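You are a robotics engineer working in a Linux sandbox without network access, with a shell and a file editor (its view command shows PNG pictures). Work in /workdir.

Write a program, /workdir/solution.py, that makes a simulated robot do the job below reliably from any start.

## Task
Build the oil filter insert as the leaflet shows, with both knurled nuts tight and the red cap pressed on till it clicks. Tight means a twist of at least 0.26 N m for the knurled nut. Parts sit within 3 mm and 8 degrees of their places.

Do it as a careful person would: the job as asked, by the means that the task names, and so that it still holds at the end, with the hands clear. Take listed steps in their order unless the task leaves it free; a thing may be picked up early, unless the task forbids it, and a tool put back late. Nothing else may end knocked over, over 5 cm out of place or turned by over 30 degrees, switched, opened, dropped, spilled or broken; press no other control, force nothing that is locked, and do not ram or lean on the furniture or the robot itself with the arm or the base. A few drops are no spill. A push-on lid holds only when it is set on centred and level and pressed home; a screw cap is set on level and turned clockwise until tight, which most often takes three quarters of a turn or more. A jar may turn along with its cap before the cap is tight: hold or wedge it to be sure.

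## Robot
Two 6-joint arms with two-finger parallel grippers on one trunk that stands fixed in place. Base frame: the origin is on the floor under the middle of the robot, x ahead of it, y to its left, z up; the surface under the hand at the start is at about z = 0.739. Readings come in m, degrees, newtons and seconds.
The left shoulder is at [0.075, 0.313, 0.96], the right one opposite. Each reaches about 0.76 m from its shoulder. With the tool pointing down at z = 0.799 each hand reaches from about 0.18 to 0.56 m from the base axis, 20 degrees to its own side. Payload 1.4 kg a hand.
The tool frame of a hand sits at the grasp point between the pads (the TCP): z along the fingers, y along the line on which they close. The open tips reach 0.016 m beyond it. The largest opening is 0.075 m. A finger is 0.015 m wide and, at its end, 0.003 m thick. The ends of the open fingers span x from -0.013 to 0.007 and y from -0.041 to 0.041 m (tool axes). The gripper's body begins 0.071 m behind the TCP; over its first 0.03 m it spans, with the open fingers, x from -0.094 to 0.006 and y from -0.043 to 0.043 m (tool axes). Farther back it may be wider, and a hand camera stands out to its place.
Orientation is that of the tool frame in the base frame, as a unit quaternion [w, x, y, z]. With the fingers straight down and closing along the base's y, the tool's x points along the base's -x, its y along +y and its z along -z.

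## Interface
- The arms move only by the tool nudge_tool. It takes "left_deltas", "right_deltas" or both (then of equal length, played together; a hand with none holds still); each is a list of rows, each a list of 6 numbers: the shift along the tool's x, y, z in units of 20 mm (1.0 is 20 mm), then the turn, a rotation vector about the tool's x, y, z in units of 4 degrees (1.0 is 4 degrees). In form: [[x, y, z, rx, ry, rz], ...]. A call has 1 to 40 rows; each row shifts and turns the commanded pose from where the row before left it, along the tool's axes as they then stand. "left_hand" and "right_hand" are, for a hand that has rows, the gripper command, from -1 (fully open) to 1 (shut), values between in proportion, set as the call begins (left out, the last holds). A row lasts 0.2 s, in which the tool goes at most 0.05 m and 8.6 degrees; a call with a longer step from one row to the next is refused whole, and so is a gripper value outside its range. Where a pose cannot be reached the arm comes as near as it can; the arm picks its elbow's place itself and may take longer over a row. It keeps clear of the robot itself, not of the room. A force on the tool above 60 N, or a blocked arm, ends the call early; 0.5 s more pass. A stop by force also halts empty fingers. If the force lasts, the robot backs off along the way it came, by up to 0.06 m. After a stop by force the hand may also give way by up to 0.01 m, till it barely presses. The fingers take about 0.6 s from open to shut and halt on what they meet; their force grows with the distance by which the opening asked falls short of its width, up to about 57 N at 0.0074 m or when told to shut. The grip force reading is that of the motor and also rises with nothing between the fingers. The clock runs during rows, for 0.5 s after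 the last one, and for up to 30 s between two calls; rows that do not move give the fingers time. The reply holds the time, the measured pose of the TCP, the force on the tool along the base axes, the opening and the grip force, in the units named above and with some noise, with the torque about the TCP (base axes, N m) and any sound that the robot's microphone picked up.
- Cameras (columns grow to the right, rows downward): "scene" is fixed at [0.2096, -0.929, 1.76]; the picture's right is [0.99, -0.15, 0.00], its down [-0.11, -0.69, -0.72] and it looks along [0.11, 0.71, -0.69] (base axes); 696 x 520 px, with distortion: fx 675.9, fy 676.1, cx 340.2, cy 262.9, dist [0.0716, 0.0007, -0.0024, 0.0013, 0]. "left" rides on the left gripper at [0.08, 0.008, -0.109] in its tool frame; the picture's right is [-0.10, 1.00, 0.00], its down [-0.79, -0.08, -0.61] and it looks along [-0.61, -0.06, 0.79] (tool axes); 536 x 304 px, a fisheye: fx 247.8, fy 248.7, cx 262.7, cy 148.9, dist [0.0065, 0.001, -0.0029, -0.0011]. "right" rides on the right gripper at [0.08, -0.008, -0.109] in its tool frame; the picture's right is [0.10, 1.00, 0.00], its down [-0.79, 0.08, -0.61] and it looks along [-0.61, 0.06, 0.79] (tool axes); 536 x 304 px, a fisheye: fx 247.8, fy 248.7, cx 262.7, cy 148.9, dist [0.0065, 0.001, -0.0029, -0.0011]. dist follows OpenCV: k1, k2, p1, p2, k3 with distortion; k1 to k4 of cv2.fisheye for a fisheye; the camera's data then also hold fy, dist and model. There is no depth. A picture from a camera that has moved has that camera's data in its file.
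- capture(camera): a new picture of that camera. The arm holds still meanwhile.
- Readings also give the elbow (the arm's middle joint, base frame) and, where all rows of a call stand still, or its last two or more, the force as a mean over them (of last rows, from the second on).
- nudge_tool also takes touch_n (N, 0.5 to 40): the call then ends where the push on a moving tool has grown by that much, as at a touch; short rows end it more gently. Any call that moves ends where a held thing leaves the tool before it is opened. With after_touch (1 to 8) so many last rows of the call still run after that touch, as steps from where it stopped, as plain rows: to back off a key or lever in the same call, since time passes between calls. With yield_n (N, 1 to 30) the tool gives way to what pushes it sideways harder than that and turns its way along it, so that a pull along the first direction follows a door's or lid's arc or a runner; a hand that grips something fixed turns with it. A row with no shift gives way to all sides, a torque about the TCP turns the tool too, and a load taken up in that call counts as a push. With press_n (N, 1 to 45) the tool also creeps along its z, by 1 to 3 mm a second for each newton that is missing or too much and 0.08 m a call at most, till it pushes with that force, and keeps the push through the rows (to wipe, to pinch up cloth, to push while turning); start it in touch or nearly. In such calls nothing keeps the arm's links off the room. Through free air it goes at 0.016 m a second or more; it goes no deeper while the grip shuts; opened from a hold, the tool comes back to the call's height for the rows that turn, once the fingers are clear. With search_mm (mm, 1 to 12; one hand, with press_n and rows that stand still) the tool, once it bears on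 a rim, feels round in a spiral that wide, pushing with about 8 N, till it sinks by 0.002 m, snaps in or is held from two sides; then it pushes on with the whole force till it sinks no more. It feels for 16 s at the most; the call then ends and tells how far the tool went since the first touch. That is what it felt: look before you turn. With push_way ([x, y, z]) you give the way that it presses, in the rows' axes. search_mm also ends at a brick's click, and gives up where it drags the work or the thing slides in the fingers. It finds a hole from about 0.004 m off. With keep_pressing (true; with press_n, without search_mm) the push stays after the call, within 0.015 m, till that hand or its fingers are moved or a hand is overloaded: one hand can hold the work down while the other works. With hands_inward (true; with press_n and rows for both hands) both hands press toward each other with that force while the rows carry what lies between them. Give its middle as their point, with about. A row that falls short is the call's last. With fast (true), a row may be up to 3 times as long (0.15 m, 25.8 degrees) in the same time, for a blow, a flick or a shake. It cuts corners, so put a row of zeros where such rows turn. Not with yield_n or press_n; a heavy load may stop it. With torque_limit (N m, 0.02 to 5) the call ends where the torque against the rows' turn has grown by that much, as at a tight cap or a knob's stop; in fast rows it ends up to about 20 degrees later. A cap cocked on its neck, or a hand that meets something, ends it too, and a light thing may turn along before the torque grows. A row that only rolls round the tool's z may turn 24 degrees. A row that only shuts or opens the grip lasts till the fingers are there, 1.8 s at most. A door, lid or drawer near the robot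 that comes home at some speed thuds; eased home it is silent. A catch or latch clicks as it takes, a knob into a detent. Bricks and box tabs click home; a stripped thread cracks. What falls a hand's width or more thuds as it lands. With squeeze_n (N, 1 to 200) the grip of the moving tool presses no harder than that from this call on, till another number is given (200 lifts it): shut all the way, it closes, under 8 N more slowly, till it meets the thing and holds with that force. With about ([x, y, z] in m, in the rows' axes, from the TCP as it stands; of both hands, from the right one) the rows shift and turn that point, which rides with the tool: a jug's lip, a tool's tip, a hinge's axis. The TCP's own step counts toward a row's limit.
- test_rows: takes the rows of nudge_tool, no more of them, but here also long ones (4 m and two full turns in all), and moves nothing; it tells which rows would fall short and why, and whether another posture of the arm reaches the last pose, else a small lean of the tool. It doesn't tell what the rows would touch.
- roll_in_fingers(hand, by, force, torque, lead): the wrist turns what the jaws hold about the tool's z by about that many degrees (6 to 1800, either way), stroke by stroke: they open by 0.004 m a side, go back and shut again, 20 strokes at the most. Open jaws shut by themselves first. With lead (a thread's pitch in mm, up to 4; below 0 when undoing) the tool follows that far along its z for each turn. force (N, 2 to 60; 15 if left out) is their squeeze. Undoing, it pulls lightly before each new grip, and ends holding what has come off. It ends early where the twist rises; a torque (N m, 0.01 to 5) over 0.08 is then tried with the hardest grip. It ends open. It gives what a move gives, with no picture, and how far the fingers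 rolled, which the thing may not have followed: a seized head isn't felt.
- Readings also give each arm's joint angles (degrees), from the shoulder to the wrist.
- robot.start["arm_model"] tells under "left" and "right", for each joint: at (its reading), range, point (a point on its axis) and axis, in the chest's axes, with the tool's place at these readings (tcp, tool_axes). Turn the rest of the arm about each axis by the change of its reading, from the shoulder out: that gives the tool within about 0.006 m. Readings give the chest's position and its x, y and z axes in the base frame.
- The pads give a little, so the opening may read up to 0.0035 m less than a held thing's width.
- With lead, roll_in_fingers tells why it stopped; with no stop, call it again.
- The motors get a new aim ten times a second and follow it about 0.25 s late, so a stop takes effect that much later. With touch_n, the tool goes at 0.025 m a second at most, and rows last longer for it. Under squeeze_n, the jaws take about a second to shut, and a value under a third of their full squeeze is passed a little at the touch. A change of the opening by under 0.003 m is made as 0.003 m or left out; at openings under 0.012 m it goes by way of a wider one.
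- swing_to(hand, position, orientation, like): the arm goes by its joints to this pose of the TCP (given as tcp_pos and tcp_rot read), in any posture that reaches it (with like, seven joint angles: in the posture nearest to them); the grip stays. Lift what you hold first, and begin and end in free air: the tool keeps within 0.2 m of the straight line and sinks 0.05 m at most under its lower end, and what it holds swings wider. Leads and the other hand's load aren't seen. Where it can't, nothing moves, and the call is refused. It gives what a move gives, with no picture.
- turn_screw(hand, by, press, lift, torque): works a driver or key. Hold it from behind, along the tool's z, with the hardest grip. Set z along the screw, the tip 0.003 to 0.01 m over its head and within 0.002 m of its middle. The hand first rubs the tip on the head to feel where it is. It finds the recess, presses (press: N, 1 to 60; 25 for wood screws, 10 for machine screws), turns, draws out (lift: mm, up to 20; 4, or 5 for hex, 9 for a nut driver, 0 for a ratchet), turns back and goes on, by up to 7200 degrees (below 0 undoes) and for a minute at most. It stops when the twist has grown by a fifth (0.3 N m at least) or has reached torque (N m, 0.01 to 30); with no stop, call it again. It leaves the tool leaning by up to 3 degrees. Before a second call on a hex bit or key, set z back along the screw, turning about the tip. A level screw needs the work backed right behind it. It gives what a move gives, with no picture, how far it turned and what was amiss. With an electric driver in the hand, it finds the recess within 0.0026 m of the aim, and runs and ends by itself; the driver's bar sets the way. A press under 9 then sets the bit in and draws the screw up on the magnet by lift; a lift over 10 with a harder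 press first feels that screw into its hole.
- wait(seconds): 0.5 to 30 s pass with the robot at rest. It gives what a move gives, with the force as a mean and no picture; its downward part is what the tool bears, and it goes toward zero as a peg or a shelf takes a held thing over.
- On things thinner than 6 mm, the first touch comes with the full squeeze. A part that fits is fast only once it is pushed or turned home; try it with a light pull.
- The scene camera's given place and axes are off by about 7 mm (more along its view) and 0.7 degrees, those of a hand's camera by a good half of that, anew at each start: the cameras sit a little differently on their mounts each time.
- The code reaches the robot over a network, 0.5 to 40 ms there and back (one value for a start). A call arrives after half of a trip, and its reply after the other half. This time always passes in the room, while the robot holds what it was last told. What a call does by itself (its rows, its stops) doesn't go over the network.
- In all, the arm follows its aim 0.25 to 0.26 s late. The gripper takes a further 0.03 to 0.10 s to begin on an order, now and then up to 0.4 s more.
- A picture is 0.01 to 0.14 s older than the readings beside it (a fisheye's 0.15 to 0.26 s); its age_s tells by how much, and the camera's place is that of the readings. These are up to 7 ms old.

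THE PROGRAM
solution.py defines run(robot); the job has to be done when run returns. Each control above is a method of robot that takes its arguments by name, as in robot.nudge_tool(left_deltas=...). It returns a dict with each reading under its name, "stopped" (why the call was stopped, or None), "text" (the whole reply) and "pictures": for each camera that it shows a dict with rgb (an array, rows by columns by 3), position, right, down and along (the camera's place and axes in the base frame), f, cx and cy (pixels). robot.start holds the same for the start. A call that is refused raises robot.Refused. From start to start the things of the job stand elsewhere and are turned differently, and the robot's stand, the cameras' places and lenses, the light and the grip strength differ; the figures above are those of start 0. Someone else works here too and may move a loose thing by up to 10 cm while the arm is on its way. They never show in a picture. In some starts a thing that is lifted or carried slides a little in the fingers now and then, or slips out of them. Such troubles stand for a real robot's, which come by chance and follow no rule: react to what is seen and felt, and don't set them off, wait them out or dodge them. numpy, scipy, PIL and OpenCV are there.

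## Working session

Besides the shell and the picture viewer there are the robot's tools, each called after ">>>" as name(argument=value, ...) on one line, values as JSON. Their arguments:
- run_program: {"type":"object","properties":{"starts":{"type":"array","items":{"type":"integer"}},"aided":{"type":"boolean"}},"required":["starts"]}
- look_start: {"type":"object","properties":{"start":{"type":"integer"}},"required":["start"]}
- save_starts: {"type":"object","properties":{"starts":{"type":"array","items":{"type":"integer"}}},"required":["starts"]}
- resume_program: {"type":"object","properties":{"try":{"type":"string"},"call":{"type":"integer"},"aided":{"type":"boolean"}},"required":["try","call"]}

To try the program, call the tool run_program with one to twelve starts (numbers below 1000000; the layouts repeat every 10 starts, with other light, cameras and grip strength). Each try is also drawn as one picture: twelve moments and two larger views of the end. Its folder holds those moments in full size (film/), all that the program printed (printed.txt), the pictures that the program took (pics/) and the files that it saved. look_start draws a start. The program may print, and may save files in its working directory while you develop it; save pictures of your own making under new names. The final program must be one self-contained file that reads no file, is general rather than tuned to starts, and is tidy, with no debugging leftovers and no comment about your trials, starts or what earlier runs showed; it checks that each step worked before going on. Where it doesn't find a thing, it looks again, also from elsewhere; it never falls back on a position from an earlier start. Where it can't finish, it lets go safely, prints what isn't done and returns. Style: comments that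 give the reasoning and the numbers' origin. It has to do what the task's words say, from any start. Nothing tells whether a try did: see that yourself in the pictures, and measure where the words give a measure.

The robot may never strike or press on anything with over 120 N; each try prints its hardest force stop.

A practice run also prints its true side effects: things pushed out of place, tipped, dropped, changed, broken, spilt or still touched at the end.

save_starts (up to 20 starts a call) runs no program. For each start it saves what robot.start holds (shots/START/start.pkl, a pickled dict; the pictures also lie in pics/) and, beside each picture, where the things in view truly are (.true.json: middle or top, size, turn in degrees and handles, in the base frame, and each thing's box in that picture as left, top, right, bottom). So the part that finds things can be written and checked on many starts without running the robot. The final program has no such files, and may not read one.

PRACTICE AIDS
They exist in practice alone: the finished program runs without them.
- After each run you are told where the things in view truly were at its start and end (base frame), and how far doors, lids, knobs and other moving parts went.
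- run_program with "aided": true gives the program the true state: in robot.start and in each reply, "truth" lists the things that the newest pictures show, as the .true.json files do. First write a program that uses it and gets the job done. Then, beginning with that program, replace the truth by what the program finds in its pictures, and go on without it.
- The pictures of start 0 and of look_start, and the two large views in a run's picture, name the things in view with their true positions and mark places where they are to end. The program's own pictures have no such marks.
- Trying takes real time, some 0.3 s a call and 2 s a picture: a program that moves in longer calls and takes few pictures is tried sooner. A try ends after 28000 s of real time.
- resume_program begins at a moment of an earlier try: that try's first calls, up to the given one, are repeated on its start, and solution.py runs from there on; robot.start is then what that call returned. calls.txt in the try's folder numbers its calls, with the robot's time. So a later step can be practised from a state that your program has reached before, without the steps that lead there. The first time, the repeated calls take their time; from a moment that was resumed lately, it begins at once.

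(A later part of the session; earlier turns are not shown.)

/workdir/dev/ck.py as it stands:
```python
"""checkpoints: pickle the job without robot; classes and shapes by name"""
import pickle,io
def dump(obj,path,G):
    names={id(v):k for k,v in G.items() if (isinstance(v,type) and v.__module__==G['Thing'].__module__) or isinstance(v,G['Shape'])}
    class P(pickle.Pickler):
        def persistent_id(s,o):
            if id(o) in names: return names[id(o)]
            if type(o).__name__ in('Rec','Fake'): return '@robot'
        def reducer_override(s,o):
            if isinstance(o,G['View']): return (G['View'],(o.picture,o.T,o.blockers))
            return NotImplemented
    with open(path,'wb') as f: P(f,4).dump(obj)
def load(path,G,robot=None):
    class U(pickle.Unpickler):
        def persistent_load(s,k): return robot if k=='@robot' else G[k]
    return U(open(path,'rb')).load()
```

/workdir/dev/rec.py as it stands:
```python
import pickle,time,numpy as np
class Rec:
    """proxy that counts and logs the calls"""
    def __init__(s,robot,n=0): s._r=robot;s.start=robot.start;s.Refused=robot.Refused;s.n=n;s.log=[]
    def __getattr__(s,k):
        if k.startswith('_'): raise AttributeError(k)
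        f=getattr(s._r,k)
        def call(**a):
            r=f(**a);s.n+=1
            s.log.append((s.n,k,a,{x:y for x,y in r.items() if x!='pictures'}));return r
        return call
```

```bash
cd /workdir && ls && wc -l src/*.py dev/main_a.py dev/common.py
```

```text
__pycache__
dev
pics
runs
shots
solution.py
src
start0
tmp
  183 src/a_basics.py
  276 src/b_vision.py
  165 src/c_parts.py
   48 src/d_hand.py
  114 src/e_model.py
  192 src/f_arm.py
  118 src/g_space.py
  202 src/h_bench.py
   76 src/i_plan.py
  202 src/j_job.py
   28 dev/main_a.py
   26 dev/common.py
 1630 total
```

```bash
cd /workdir && cat src/j_job.py && cat dev/main_a.py && cat dev/common.py
```

```text
# ---------------------------------------------------------------- the job

class Job(Bench):
    def clear_way_for(self, arm):
        self.stand_aside(self.other(arm))

    def plan(self, things, seat):
        """The arm, the one of the things and the grasp that serve best for this seat."""
        options = []
        for arm in self.arms:
            leaving = rate_grasps(Space(arm, self.posts(arm)), seat, NARROW)
            for thing in things:
                taking = rate_grasps(Space(arm, self.posts(arm, [thing])), thing, WIDE)
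                options.append((*best_grasp(seat.shape, taking, leaving), arm, thing))
        cost, index, arm, thing = min(options, key=lambda option: option[0])
        if cost == np.inf:
            raise Trouble(f"no hand can bring the {seat.shape.name} to its place")
        return arm, thing, grasp_poses(seat.shape)[index], seat.shape.width_at(seat.shape.holds[index[0]])

    def measure(self, thing, view, spread):
        shape, columns = thing.shape, self.columns([thing])
        outline = lambda v, T: shape.outline(v, T, columns)
        side = np.arange(-8, 8.1, 0.5) * MM
        start, _ = best_shift([view], outline, thing.T, grid(side, side, [0.0]))
        return Fit([view], outline, thing.T, belief([spread, spread, 0.5 * MM], [2e-3, 2e-3, 5 * DEG if shape.period else 1e-4]),
                   start, (3, 2, 1.5, 1.5))

    def take(self, arm, thing, grasp, width):
        opening = width + 2 * WIDE
        self.clear_way_for(arm)
        near = way_out(self.space(arm), thing.T @ grasp, opening)
        self.go(arm, arm.model.joints(near)[0], opening=opening)
        fit = self.measure(thing, arm.look(), 1.2 * MM)
        note('seen', offset(fit.T, thing.T), int(fit.support * 100))
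        if fit.support < 0.45:
            raise Trouble(f"the {thing.shape.name} is not where it was")
        thing.T = fit.T
        arm.approach(thing.T @ grasp, (14, 5))
        note('at', offset(arm.tool, thing.T @ grasp))
        arm.rest(6, opening=0)
        if abs(arm.width + 1.2 * MM - width) > 3 * MM:
            raise Trouble(f"the fingers missed the {thing.shape.name}")
        arm.held, arm.grip = thing, inv(arm.tool) @ thing.T
        arm.grip[1, 3] = 0
        arm.bear(WEIGHTS[thing.shape])
        self.lift(arm, thing.place[2] + thing.depth + FREE)

    def lift(self, arm, level):
        """Raises the held thing straight up to a level, which a picture has to confirm."""
        for _ in range(3):
            arm.glide(shifted(arm.target, (level + 3 * MM - arm.carried[2, 3]) * EZ), 4 * MM)
            before = arm.grip
            fit = self.in_hand(arm, arm.look())
            note('grip', offset(arm.grip, before), int(fit.support * 100))
            if arm.carried[2, 3] > level - 3 * MM:
                return
        raise Trouble(f"the {arm.held.shape.name} does not come free")

    def in_hand(self, arm, view):
        thing, columns = arm.held, self.columns([arm.held])
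        pivot = pose(point(inv(arm.grip), [0, 0, 0]))
        outline = lambda v, T: thing.shape.outline(v, T @ inv(pivot), columns)
        prior = belief([MM, 0.7 * MM, MM], np.array([0.7, 2, 0.7]) * DEG, arm.tool[:3, :3])
        expected = arm.tool @ arm.grip @ pivot
        slid, _ = best_shift([view], outline, expected, np.outer(np.arange(-30, 3.1, 0.5) * MM, expected[:3, 2]))
        fit, other = (Fit([view], outline, T, prior) for T in (expected, slid))
        fit = other if other.support > fit.support + 0.04 else fit
        arm.grip = inv(arm.tool) @ fit.T @ inv(pivot)
        return fit

    def bring(self, arm, seat):
        shape = seat.shape
        spins = np.arange(0, 2 * np.pi - 1e-6, shape.period or 5 * DEG)
        goals = seat.T @ pose(R=turn(2, spins))
        cost = rate_poses(Space(arm, self.posts(arm), loaded=False), goals @ inv(arm.grip), seat.depth + FREE,
                          arm.width + 2 * NARROW, 3 * MM)
        if cost.min() == np.inf:
            raise Trouble(f"the {shape.name} is held so that it cannot be set in")
        goal = goals[cost.argmin()]
        self.go(arm, arm.model.joints(shifted(goal, (seat.depth + FREE + 4 * MM) * EZ) @ inv(arm.grip))[0])
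        return goal

    def put(self, arm, seat):
        goal = self.bring(arm, seat)
        for ahead in (0, 0, -2, 2):
            view = arm.look()
            based = self.sight_base(arm, view)
            before = arm.grip
            fit = self.in_hand(arm, view)
            note('regrip', offset(arm.grip, before), int(fit.support * 100), based)
            # A single picture tells least how far the part's foot is from the camera.
            aim = shifted(goal, ahead * MM * unit(arm.tool[:3, 2] * [1, 1, 0]) + INJECT())
            if self.lower(arm, aim, seat.depth):
                return goal
            arm.glide(shifted(goal, (seat.depth + FREE + 2 * MM) * EZ) @ inv(arm.grip), 4 * MM)
        raise Trouble(f"the {seat.shape.name} does not go in")

    def lower(self, arm, goal, depth):
        """Lets the held thing down to goal, a few millimetres at a time, and tells if it got there."""
        above = lambda height: shifted(goal, height * EZ) @ inv(arm.grip)
        level = lambda: arm.carried[2, 3] - goal[2, 3]
        arm.approach(above(depth + 3 * MM), (7, 4, 2), EZ)
        note('hover', offset(arm.carried, goal))
        weight, push = arm.load, 1.5
        for _ in range(16):
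            aimed = max(level() - max(9 * MM, (depth - level()) / 2), -3 * MM)
            arm.trace([above(z) for z in np.linspace(level() - MM, aimed, 7)])
            if level() > max(aimed + 4 * MM, 1.5 * MM):
                # It has caught. Pushed lightly, it is led round in a spiral till it finds its way.
                caught = level()
                note('caught', offset(arm.carried, goal))
                arm.glide(above(caught - 1.5 * MM))
                arm.bear(weight - push)
                arm.trace(shifted(above(caught - 1.5 * MM), SPIRAL))
                note('spun', offset(arm.carried, goal))
                arm.load = weight
                arm.glide(above(level() - MM), 3 * MM)
                push = 1.5 if level() < caught - 1.5 * MM else 2 * push
                if push > (3 if caught > depth - 2 * MM else 12):
                    return False
            if level() < 1.5 * MM:
                note('home', offset(arm.carried, goal))
                return True
        return False

    def let_go(self, arm, T):
        """The seat takes over the weight first, or the soft wrist would spring up."""
        arm.glide(shifted(arm.target, (arm.tool[2, 3] - arm.target[2, 3]) * EZ))
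        arm.bear(-4)
        note('pressed', offset(arm.carried, T))
        arm.bear(0)
        before = arm.tool
        arm.rest(4, opening=arm.width + 2 * NARROW + 2 * MM)
        note('sprang', offset(arm.tool, before))
        arm.held.T, arm.held = T, None
        self.back_out(arm)

    def back_out(self, arm):
        arm.glide(way_out(self.space(arm), arm.tool, arm.opening))

    def strokes(self, nut):
        """The arm that turns the nut best, its grasp, and the headings at which a stroke starts and ends."""
        order, options = np.argsort(-wrap(SPINS)), []
        for arm in self.arms:
            cost = rate_grasps(Space(arm, self.posts(arm, [nut])), nut, NARROW + MM)[0]
            for lean, grasp, row in zip(LEANS, grasp_poses(NUT)[0, :, 0], cost):
                for fits, run in itertools.groupby(order, lambda k: row[k] < 0.7):
                    run = wrap(SPINS[list(run)])
                    half = min(np.ptp(run) / 2, 66 * DEG)
                    if fits and half > 10 * DEG:
                        options.append((half - 0.4 * lean, arm, grasp, run.mean() + half, run.mean() - half))
        if not options:
            raise Trouble("no hand can turn the nut")
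        return max(options, key=lambda option: option[0])[1:]

    def tighten(self, nut):
        nut.T, nut.depth = upright([*nut.place[:2], 147.5 * MM]), 0
        arm, grasp, first, last = self.strokes(nut)
        at = lambda heading: upright(nut.place, heading) @ grasp
        arc = lambda a, b, step: at(np.linspace(a, b, int(abs(a - b) / step) + 2)[1:])
        twist = lambda: arm.reply[arm.name + "_ft_torque"][2]
        opening = 2 * (NUT.radius + NARROW + MM)
        self.clear_way_for(arm)
        self.go(arm, arm.model.joints(way_out(self.space(arm), at(first), opening))[0], opening)
        arm.approach(at(first), (14, 5))
        say('\n  stroke', arm.name, round(180 - lean_of(grasp) / DEG), round(first / DEG), round(last / DEG), end='')
        turned = 0
        while turned < 11 * 2 * np.pi:
            arm.rest(4, opening=0)
            stopped = arm.trace(arc(first, last, 6 * DEG if turned < 6 * 2 * np.pi else 3 * DEG), torque_limit=0.2)
            heading = yaw_of(arm.tool @ inv(grasp))
            turned += first - heading
            say(' %.2f' % twist(), end='')
            if stopped:
                say('\n  turns %.2f' % (turned / 2 / np.pi), arm.robot.n, stopped, arm.reply.get('heard'))
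                for more in np.arange(1, 12) * 1.5 * DEG:
                    arm.trace([at(heading - more)])
                    say(' %.1f/%.2f' % ((heading - yaw_of(arm.tool @ inv(grasp))) / DEG, twist()), arm.reply.get('heard') or '', end='')
                    if twist() > 0.55:
                        break
                tight = twist() > 0.55
                arm.glide(arm.tool)
                if tight:
                    arm.rest(4, opening=opening)
                    return self.back_out(arm)
            arm.rest(3, opening=opening)
            arm.trace(arc(yaw_of(arm.target @ inv(grasp)), first, 6 * DEG))
            arm.droop = (arm.droop + arm.meant - arm.q) / 2
        raise Trouble("the nut does not get tight")

    def click_on(self, arm):
        for force in range(6, 45, 3):
            arm.bear(-force)
            if arm.reply.get("heard"):
                break
        say(' click', force, arm.reply.get("heard"), arm.reply[arm.name + '_ft_force'], (arm.carried[:3, 3] * 1e3).round(1), end='')
        arm.bear(0, 3)


SPIRAL = np.array([turn(2, 17 * t)[:, 0] * min(t, 8 * (1 - t)) * 6 * MM for t in np.linspace(0, 1, 36)])
IRNG=np.random.default_rng(1);INJ=[0]
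def INJECT():
    if not INJ[0]: return np.zeros(3)
    INJ[0]=0;d=turn(2,IRNG.uniform(0,7))[:,0]*3*MM;note('INJ',np.r_[d,0,0,0]);return d
def run(robot):
    robot=Rec(robot);b=Job(robot);b.get_ready();b.take_stock();ck.dump(b.__dict__,'ck%d.pkl'%robot.n,globals());record(b);done=[]
    try:
      for seat in SEATS:
       for attempt in range(3):
        arm,th,g,w=b.plan([t for t in b.things if t.shape is seat.shape and t not in done],seat)
        say(robot.n,th.shape.name[:5],arm.name[0],'%.0f/%.0f'%(180-lean_of(g)/DEG,g[2,3]*1e3),end='');INJ[0]=th.shape in(CANDLE,TUBE,NUT) and len(done)%2
        try:
            b.take(arm,th,g,w);T=b.put(arm,seat)
            if th.shape is CAP: b.click_on(arm)
            b.let_go(arm,T);done.append(th);arm.look()
            if th.shape is NUT: checkpoint(robot,b);b.tighten(th)
            checkpoint(robot,b);say();break
        except Trouble as e:
            say(' TROUBLE',robot.n,e);checkpoint(robot,b);arm.look()
            if arm.held and arm.width>5*MM or th in done: return
            arm.held=None;arm.load=0;b.things.remove(th);c=arm.tool[:3,3];arm.glide(shifted(arm.tool,.02*EZ));arm.rest(4,opening=OPEN);b.views=[]
            side=np.arange(-.14,.15,.04);b.survey(arm,grid(c[0]+side,c[1]+side,[.015]),3);b.stand_aside(arm);checkpoint(robot,b)
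            say('  truth',[(t['centre'],t.get('tilt')) for t in robot.capture(camera='scene')['truth'] if th.shape.name.split()[-1] in t['name']])
            if not th.shape.face or not b.find(th.shape,b.views,1,(c[:2]-.15,c[:2]+.15)):
                say('  not found')
                if th.shape in(TUBE,PLATE,SHAFT): return
                break
    finally: save(robot)

import sys,pickle,time; sys.path.insert(0,'/workdir/dev')
import ck
from rec import Rec
np.set_printoptions(precision=1,suppress=True,linewidth=200)
SC=np.r_[[1e3]*3,[1/DEG]*3]
def restore(robot,path):
    robot=Rec(robot);b=Job.__new__(Job);b.__dict__=ck.load(path,globals(),robot)
    for a in b.arms:
        a.read(robot.start)
        for k in("lash","slack","droop"): a.__dict__.setdefault(k,np.zeros(6))
        a.__dict__.setdefault('load',0.)
    return robot,b
def seat_of(sh,p,z,d): return Thing(sh,upright([*p,z*MM]),d*MM)
LOG=open('log.txt','w')
def say(*a,end='\n'): print(*a,end=end,file=LOG,flush=True)
def note(tag,d,*more): say(' '+tag,','.join('%.1f'%x for x in (d*SC)[:3]),*more,end='')
SHOTS=[]
def record(b):
    look=Arm.look
    def l2(a):
        v=look(a);SHOTS.append(dict(n=a.robot.n,arm=a.name,view=v,T0=v.T,tool=a.tool,width=a.width,things=[(t.shape,next((x.tool@x.grip for x in b.arms if x.held is t),t.T)) for t in b.things],k=b.things.index(a.held) if a.held else None,truth=a.robot.log[-1][3].get('truth')));return v
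    Arm.look=l2
def save(robot): ck.dump(dict(shots=SHOTS,log=robot.log),'shots.pkl',globals())
def checkpoint(robot,b):
    d=dict(b.__dict__,views=[]);ck.dump(d,'ck%d.pkl'%robot.n,globals())
```

```bash
cd /workdir && cat src/a_basics.py src/c_parts.py src/d_hand.py
```

```text
"""Builds the oil filter insert: bush, shaft, 8 candles, 2 tubes, top plate, 2 nuts, gear, cap.

The arms' readings are several degrees off, so each arm first calibrates itself on the drilled
base, which is bolted to the bench. All later work is done in the base's frame, here "the world":
origin on the bench under the middle of the base, y along the line of the two tie rods, z up.
Parts are found and measured by laying their known outlines on the edges in the pictures.
The base is too far off for a hand that points straight down, so every grasp leans; a small
planner chooses the hand, its lean and its heading for reach and clearance.
Lengths are in metres and angles in radians, unless a name or a comment says otherwise.
"""
import itertools

import cv2
import numpy as np
from scipy.ndimage import gaussian_filter1d, maximum_filter
from scipy.spatial import ConvexHull
from scipy.spatial.distance import cdist
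from scipy.spatial.transform import Rotation

MM = 1e-3
DEG = np.pi / 180
EX, EY, EZ = np.eye(3)
norm = np.linalg.norm


class Trouble(Exception):
    """A step did not work out."""


# ---------------------------------------------------------------- geometry
# A pose is a 4 x 4 matrix; most helpers also take stacks of them.

def unit(v):
    return v / (norm(v, axis=-1, keepdims=True) + 1e-12)


def turn(axis, angle):
    """Rotation matrices about coordinate axis 0, 1 or 2."""
    angle = np.asarray(angle, float)
    i, j = (axis + 1) % 3, (axis + 2) % 3
    R = np.zeros(angle.shape + (3, 3))
    R[..., axis, axis] = 1
    R[..., i, i] = R[..., j, j] = np.cos(angle)
    R[..., j, i] = np.sin(angle)
    R[..., i, j] = -np.sin(angle)
    return R


def rot_exp(v):
    return cv2.Rodrigues(np.array(v, float))[0]


def rot_log(R):
    return Rotation.from_matrix(R).as_rotvec()


def pose(p=(0, 0, 0), R=np.eye(3)):
    p, R = np.asarray(p, float), np.asarray(R, float)
    T = np.zeros(np.broadcast_shapes(p.shape[:-1], R.shape[:-2]) + (4, 4))
    T[..., :3, :3], T[..., :3, 3], T[..., 3, 3] = R, p, 1
    return T


def inv(T):
    R = np.swapaxes(T[..., :3, :3], -1, -2)
    return pose(-(R @ T[..., :3, 3:])[..., 0], R)


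def apply(T, P):
    """Points P (n x 3) carried by each pose of T."""
    return np.asarray(P, float) @ np.swapaxes(T[..., :3, :3], -1, -2) + T[..., None, :3, 3]


def point(T, p):
    return T[..., :3, :3] @ np.asarray(p, float) + T[..., :3, 3]


def shifted(T, d):
    return pose(T[..., :3, 3] + d, T[..., :3, :3])


def moved(T, d):
    """T shifted by d[:3] and turned about its own origin by the rotation vector d[3:]."""
    return pose(T[:3, 3] + d[:3], rot_exp(d[3:]) @ T[:3, :3])


def offset(A, B):
    """The d for which moved(B, d) is A."""
    return np.r_[A[:3, 3] - B[:3, 3], rot_log(A[:3, :3] @ B[:3, :3].T)]


def upright(p, yaw=0.0):
    return pose(p, turn(2, yaw))


def yaw_of(T):
    return np.arctan2(T[..., 1, 0], T[..., 0, 0])


def lean_of(T):
    return np.arccos(np.clip(T[..., 2, 2], -1, 1))


def wrap(angle, period=2 * np.pi):
    return (angle + period / 2) % period - period / 2


def ring(radius, count, z=0.0, phase=0.0):
    a = phase + np.arange(count) * 2 * np.pi / count
    return np.c_[radius * np.cos(a), radius * np.sin(a), np.full(count, z)]


def grid(*axes):
    return np.stack(np.meshgrid(*axes, indexing="ij"), -1).reshape(-1, len(axes))


def attitude(heading, lean):
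    """Tool axes with a level closing line and the fingers leaning from down toward heading."""
    return turn(2, heading) @ turn(1, np.pi - np.asarray(lean))


# ---------------------------------------------------------------- arm kinematics
# Link lengths and joint ranges are those of robot.start["arm_model"], with the right arm's
# signs. Poses here are relative to the point where the first axis meets the shoulder's level.

SHOULDER, UPPER_ARM, WRIST = 0.02, 0.264, 0.074
FOREARM, TOOL = np.array([-0.06, 0, 0.245]), np.array([0.044, 0, 0.1663])
JOINT_LOW = np.array([-148, -88, 2, -88, 2, -118]) * DEG
JOINT_HIGH = np.array([148, 118, 175, 88, 178, 118]) * DEG
STRETCHED = 22 * DEG  # the elbow is straight at 14 degrees; keep away from that


def chain(q):
    """The tool's pose, and a point on each joint's axis and its direction."""
    R1 = turn(2, q[..., 0])
    R2 = R1 @ turn(1, q[..., 1])
    R3 = R2 @ turn(1, q[..., 2])
    R4 = R3 @ turn(1, q[..., 3])
    R = R4 @ turn(0, q[..., 4] - np.pi / 2) @ turn(2, q[..., 5])
    shoulder = R1[..., 0] * SHOULDER
    elbow = shoulder + R2[..., 2] * UPPER_ARM
    wrist = elbow + R3 @ FOREARM
    hub = wrist + R4[..., 2] * WRIST
    points = np.stack([0 * hub, shoulder, elbow, wrist, hub, hub], -2)
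    axes = np.stack([R1[..., 2], R1[..., 1], R1[..., 1], R1[..., 1], R4[..., 0], R[..., 2]], -2)
    return pose(hub + R @ TOOL, R), points, axes


def joints_for(T):
    """Joint angles with the elbow up; a pose out of reach gives a straight elbow."""
    hub = T[..., :3, 3] - T[..., :3, :3] @ TOOL
    q1 = np.arctan2(hub[..., 1], hub[..., 0])
    M = turn(2, -q1) @ T[..., :3, :3]
    pitch = np.arctan2(M[..., 0, 2], M[..., 2, 2]) % (2 * np.pi)
    q5 = np.arccos(np.clip(M[..., 1, 2], -1, 1))
    N = turn(0, np.pi / 2 - q5) @ turn(1, -pitch) @ M
    x = np.hypot(hub[..., 0], hub[..., 1]) - SHOULDER - WRIST * np.sin(pitch)
    z = hub[..., 2] - WRIST * np.cos(pitch)
    a, b = UPPER_ARM, norm(FOREARM)
    bend = np.arccos(np.clip((x * x + z * z - a * a - b * b) / (2 * a * b), -1, 1))
    q2 = np.arctan2(x, z) - np.arctan2(b * np.sin(bend), a + b * np.cos(bend))
    q3 = bend + np.arctan2(-FOREARM[0], FOREARM[2])
    return np.stack([q1, q2, q3, pitch - q2 - q3, q5, np.arctan2(N[..., 1, 0], N[..., 0, 0])], -1)


def joint_room(q):
    """How far the joint that is nearest to its end still is from it."""
    room = np.minimum(q - JOINT_LOW, JOINT_HIGH - q).min(-1)
    return np.minimum(room, (q[..., 2] - STRETCHED) / 3)


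def motion_per_joint(points, axes, at):
    """6 x 6: shift of the point at, and turn, for a unit turn of each joint."""
    return np.c_[np.cross(axes, at - points), axes].T


def sag_levers(q):
    """For the three pitch joints: how far out from each the weight behind it hangs."""
    T, points, axes = chain(q)
    weight = points[..., 4, :] + 0.06 * T[..., :3, 2]
    levers = np.cross(axes[..., 1:4, :], weight[..., None, :] - points[..., 1:4, :])
    return -levers[..., 2]



# ---------------------------------------------------------------- the kit
# For clearance, what stands on the bench is a set of posts: upright boxes with rounded corners,
# as rows of x, y, yaw, half length, half width, rounding radius and top.

def post(centre, radius, top, half=(0, 0), yaw=0.0):
    return np.array([[centre[0], centre[1], yaw, *half, radius, top]])


def ball_row(a, b, radius, count):
    return np.c_[np.linspace(a, b, count), np.full(count, radius)]


class Shape:
    """A part that is round about its z axis, measured in mm from its lowest point.

    sections are (from z, to z, radius there, radius here), circles are (z, radius) of the rims and
    colour borders that show, bores are (z, radius) of dark holes; more is any further outline.
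    face is the height of the edges by which it is searched for, holds are the heights at which
    the fingers may take it, and period is the turn after which it looks and fits the same.
    """

    def __init__(self, name, sections, circles=(), bores=(), more=(), sides=None,
                 face=0, holds=(), floor=0, period=0, paint=None, close_up=None):
        self.name, self.face, self.holds, self.period = name, face * MM, np.array(holds) * MM, period * DEG
        self.sections, self.floor, self.paint = np.array(sections, float) * MM, floor * MM, paint
        self.sides = self.sections if sides is None else self.sections[list(sides)]
        self.height, self.radius = self.sections[:, 1].max(), self.sections[:, 2:].max()
        edges = [circle_edge(r * MM, z * MM) for z, r in circles]
        edges += [circle_edge(r * MM, z * MM, brighter=1) for z, r in bores]
        self.edges = np.vstack(edges + list(more) + [np.zeros((0, 10))])
        self.close_up = self.edges if close_up is None else np.vstack(close_up)
        self.balls = np.vstack([self.section_balls(*section) for section in self.sections])

    @staticmethod
    def section_balls(low, high, *radii):
        radius, half = max(radii), (high - low) / 2
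        if half >= radius:
            return ball_row((low + radius) * EZ, (high - radius) * EZ, radius, int(2 * half / radius))
        half = max(half, 3 * MM)
        centres = np.vstack([ring(r, int(r / (2 * MM)) + 3, low + half)
                             for r in np.arange(radius - half, 0, -16 * MM)] + [(low + half) * EZ])
        return np.c_[centres, np.full(len(centres), half)]

    def width_at(self, z):
        """What the pads, 8 mm to either side of z, close on."""
        low, high = self.sections[:, :2].T
        return 2 * self.sections[(low < z + 8 * MM) & (high > z - 8 * MM), 2:].max()

    def columns(self, T, grow=0.0):
        low, high, radius = self.sections[:, 0], self.sections[:, 1], self.sections[:, 2:]
        radius = radius.max(1) if grow >= 0 else radius.min(1)
        return np.c_[T[:3, 3] + np.outer(low - grow, T[:3, 2]), np.tile(T[:3, 2], (len(low), 1)),
                     high - low + 2 * grow, radius + grow]

    def posts(self, T):
        axis, rows = T[:3, 2], []
        level = norm(axis[:2])
        for low, high, *radii in self.sections:
            middle, half = point(T, (low + high) / 2 * EZ), (high - low) / 2
            top = middle[2] + half * abs(axis[2]) + max(radii) * level
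            # Seen from above, a leaning cylinder is a box whose corners are the rounder the steeper it is.
            corner = max(radii) * abs(axis[2])
            rows.append(post(middle, corner, top, (half * level, max(radii) - corner),
                             np.arctan2(axis[1], axis[0])))
        return np.vstack(rows)

    def outline(self, view, T, others=()):
        """The edges that show in the view with the thing at T among other columns."""
        eye = point(inv(T), view.eye)
        far, bearing = np.hypot(eye[0], eye[1]) + 1e-9, np.arctan2(eye[1], eye[0])
        edges = [self.close_up if norm(eye) < 0.27 else self.edges]
        for low, high, r0, r1 in self.sides:
            grazing = (r0 + (eye[2] - low) * (r1 - r0) / (high - low)) / far
            for side in (-1, 1) if abs(grazing) < 0.9 else ():
                out = turn(2, bearing + side * np.arccos(grazing))[:, 0]
                edges.append(line_edge(out * r0 + EZ * low, out * r1 + EZ * high, out))
        outline = carried(T, np.vstack(edges))
        hiding = np.vstack([self.columns(T, -0.15 * MM), np.reshape(others, (-1, 8))])
        return outline[view.sees(outline[:, :3], hiding)]

    def tint(self, views, T, others=()):
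        """About 1 where the views show the shape's paint, if it has any, with the thing at T."""
        if self.paint is None:
            return 1.0
        spots, hue = apply(T, self.paint[0]), self.paint[1]
        light = np.vstack([sample(v.light, v.pixels(spots))[v.sees(spots, others)] for v in views] + [np.ones(3)])
        return np.median(np.log(light + DARKNESS) @ hue)


class Block(Shape):
    """A rack: a box on the bench, with its half sides and its top in mm."""

    def __init__(self, name, half, top, period):
        self.half = np.array(half) * MM
        super().__init__(name, [(0, top, min(half), min(half))], more=[box_edge(self.half, top * MM)],
                         sides=[], face=top, period=period)

    def posts(self, T):
        return post(T[:3, 3], 0, self.height, self.half, yaw_of(T))


class Thing:
    """A shape at its pose T; depth is how far it has to rise to come free of what it sits in."""

    def __init__(self, shape, T, depth=0.0):
        self.shape, self.T, self.depth = shape, T, depth

    @property
    def place(self):
        return self.T[:3, 3]


def gear_teeth():
    """24 teeth between the radii of 23 and 27 mm; the first is 4.5 degrees from the square's axis."""
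    angles = (15 * np.arange(24)[:, None] + 4.5 + [-4.7, -1.7, 1.7, 4.7]).ravel() * DEG
    corners = turn(2, angles)[:, :, 0] * np.tile([23, 27, 27, 23], 24)[:, None] * MM + 14 * MM * EZ
    along = unit(np.roll(corners, -1, 0) - corners)
    return np.c_[(np.roll(corners, -1, 0) + corners) / 2, along, np.cross(along, EZ), np.zeros(96)]


# Weights for the logarithms of red, green and blue light: the cap has 7 times as much red as green,
# and the plate's rings a third as much blue as red and green.
RED, YELLOW = np.array([1, -1, 0]) / np.log(7), np.array([0.5, 0.5, -1]) / np.log(3)
DISC_TOP = 40 * MM
PITCH_RADIUS = 60 * MM
STATIONS = ring(PITCH_RADIUS, 10, phase=np.pi / 2)[:, :2]
ROD_PLACES, SOCKETS = STATIONS[[0, 5]], STATIONS[[1, 2, 3, 4, 6, 7, 8, 9]]
BASE = Shape("base", [(8, 40, 78, 78)], circles=[(40, 78)], bores=[(40, 12.5)], sides=[],
             more=[circle_edge(8.5 * MM, DISC_TOP, s, 1) for s in SOCKETS])
BASE_FOOT = Block("base", (90, 90), 8, 90)
ROD = Shape("rod", [(0, 116, 4, 4), (116, 122, 4, 2)], circles=[(122, 2)])
RACK = Block("candle rack", (52.7, 52.7), 24, 90)
HOLDER = Block("shaft holder", (26, 84), 32, 180)
BUSH = Shape("bush", [(0, 2, 10, 12), (2, 17, 12, 12), (17, 29, 18, 17.6)], sides=[1, 2],
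             circles=[(2, 12), (17, 18), (29, 17.6)], bores=[(29, 8.4)], face=29, holds=[23], floor=17)
SHAFT = Shape("shaft", [(0, 26, 7, 7), (26, 32, 12, 12), (32, 106, 9, 9), (106, 138, 7, 7),
                        (138, 151, 6, 6), (151, 161, 2.5, 2.5)], sides=[0, 1, 2, 3],
              circles=[(26, 12), (32, 12), (106, 9), (138, 7)], holds=[50, 70, 92, 122], period=90)
CANDLE = Shape("candle", [(0, 16, 8, 8), (16, 24, 11, 11), (24, 108, 10.5, 10.5), (108, 116, 11, 11),
                          (116, 119, 7, 7), (119, 127, 7, 3)],
               circles=[(16, 11), (24, 11), (108, 11), (116, 11), (116, 7), (127, 3)], holds=[55, 78, 98, 112])
TUBE = Shape("tube", [(0, 100, 8, 8)], circles=[(0, 8), (100, 8)], bores=[(100, 5.2)], holds=[50, 70, 83, 94])
PLATE = Shape("top plate", [(0, 6, 75, 75), (6, 22, 17.5, 17.5)], circles=[(6, 75), (22, 17.5)],
              bores=[(22, 7.6)], sides=[1], face=6, holds=[15], floor=6, period=180,
              more=[circle_edge(7.6 * MM, 6 * MM, s) for s in SOCKETS]
              + [circle_edge(r * MM, 6 * MM, s) for s in ROD_PLACES for r in (4.6, 9.3)],
              paint=(np.vstack([ring(7 * MM, 6, 6 * MM) + [*s, 0] for s in ROD_PLACES]), YELLOW))
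NUT = Shape("nut", [(0, 3.5, 8.5, 8.5), (3.5, 16, 13, 12.8)], circles=[(3.5, 13), (16, 12.8)],
            bores=[(16, 4.2)], sides=[1], face=16, holds=[9])
GEAR_HOLE = box_edge((5.7 * MM, 5.7 * MM), 14 * MM, 1, 0.8 * MM)
GEAR = Shape("gear", [(0, 14, 27, 27)], circles=[(14, 24)], sides=[], face=14, holds=[8], period=90,
             more=[GEAR_HOLE], close_up=[GEAR_HOLE, gear_teeth()])
CAP = Shape("cap", [(0, 13, 9, 9), (13, 15, 9, 7)], circles=[(0, 9), (13, 9)], sides=[0], face=13, holds=[8],
            paint=(ring(5 * MM, 8, 15 * MM), RED))
STOWAGE = {  # what each rack holds: shape, where its foot is, and how deep it sits, in mm
    RACK: [(CANDLE, (x, y, 8), 16) for x in (-28, 28) for y in (-28, 28)],
    HOLDER: [(SHAFT, (0, 0, 6), 26), (TUBE, (0, -58, 32), 23), (TUBE, (0, 58, 32), 23)]}
WEIGHTS = {BUSH: 1.2, SHAFT: 2.4, CANDLE: 0.8, TUBE: 0.9, PLATE: 3.0, NUT: 0.5, GEAR: 1.9, CAP: 0.0}  # newtons
SEATS = [  # in the leaflet's order: shape, place, height of its foot and depth in mm; the far candles first
    Thing(shape, upright([*place, z * MM]), depth * MM) for shape, places, z, depth in [
        (BUSH, [(0, 0)], 23, 17), (SHAFT, [(0, 0)], 26, 26), (CANDLE, SOCKETS[np.argsort(-SOCKETS[:, 0])], 24, 16),
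        (TUBE, ROD_PLACES, 40, 122), (PLATE, [(0, 0)], 140, 47), (NUT, ROD_PLACES, 152.3, 9.7),
        (GEAR, [(0, 0)], 162.5, 24.5), (CAP, [(0, 0)], 178, 9)] for place in places]


# ---------------------------------------------------------------- the hand
# Tool frame, mm. The spans are those of the robot's description; the fingers' taper, the
# camera's stalk and the motor were measured in pictures of one hand taken by the other.

OPEN = 75 * MM
FINGER = np.array([  # corners of one finger: x, thickness from the pad outward, z
    [4, 0, 16], [-3, -0.6, 16], [4, 2, 16], [-3, 2, 16], [7, 0, 8], [7, 3, 8], [7, 23, -54],
    [7, 23, -66], [7, 3, -66], [-90, 3, -66], [-90, 23, -66], [-90, 3, -60], [-90, 23, -60]]) * MM
BODY = grid([-94, 7], [-43, 43], [-60, -125]) * MM
FINGER_EDGES = np.array([  # the edges of a finger that the hand's camera sees against the room
    [[7, 2.4, 11], [7, 5.9, -8]], [[7, 6.6, -14], [7, 15.1, -34]], [[-8, -0.6, 9], [-52, 2.6, -36]]]) * MM


def hand_blockers(width, camera):
    """Fingers and body as convex pieces (rows of plane equations) in the camera's frame."""
    pieces = [(FINGER + EY * width / 2) * [1, side, 1] for side in (-1, 1)] + [BODY]
    planes = [ConvexHull(apply(inv(camera), corners)).equations for corners in pieces]
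    return [np.unique(p.round(6), axis=0) - [0, 0, 0, 0.5 * MM] for p in planes]


def finger_outline(width):
    edges = []
    for side in (-1, 1):
        for (a, b), out in zip(FINGER_EDGES, (1, 1, -1)):
            a, b = ((p + EY * width / 2) * [1, side, 1] for p in (a, b))
            edges.append(line_edge(a, b, EY * side * out, 1, 1.5 * MM))
    return np.vstack(edges)


# For clearance the hand is a set of balls: rows of x, y, z and radius.
FINGER_BALLS = np.vstack([  # z, thickness there, and the x of both edges
    ball_row([front - t / 2, t / 2, z], [back + t / 2, t / 2, z], t / 2, count)
    for z, t, front, back, count in [
        (14.5, 3, 5, -4, 2), (9, 3.2, 7, -9, 3), (2, 4.4, 7, -16, 4), (-6, 5.8, 7, -24, 5),
        (-15, 7.5, 7, -33, 5), (-25, 11, 7, -43, 5), (-36, 16, 7, -56, 5), (-52, 23, 7, -95, 7)]]) * MM
BODY_BALLS = np.vstack(
    [ball_row([1, -38, z], [1, 38, z], 6, 7) for z in (-70, -95)]                    # the rail's edges
    + [ball_row([x, -28, -84], [x, 28, -84], 18, 3) for x in (-15, -46, -78)]        # the rail
    + [ball_row([-44, 0, -120], [-44, 0, -170], 38, 3),                              # the motors
       ball_row([0, 0, -122], [66, 0, -122], 10, 6),                                 # the stalk
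       ball_row([88, -9, -120], [88, 9, -120], 17, 3)]) * MM                         # the camera


def hand_balls(width):
    finger = FINGER_BALLS + [0, width / 2, 0, 0]
    return np.vstack([finger, finger * [1, -1, 1, 1], BODY_BALLS])
```

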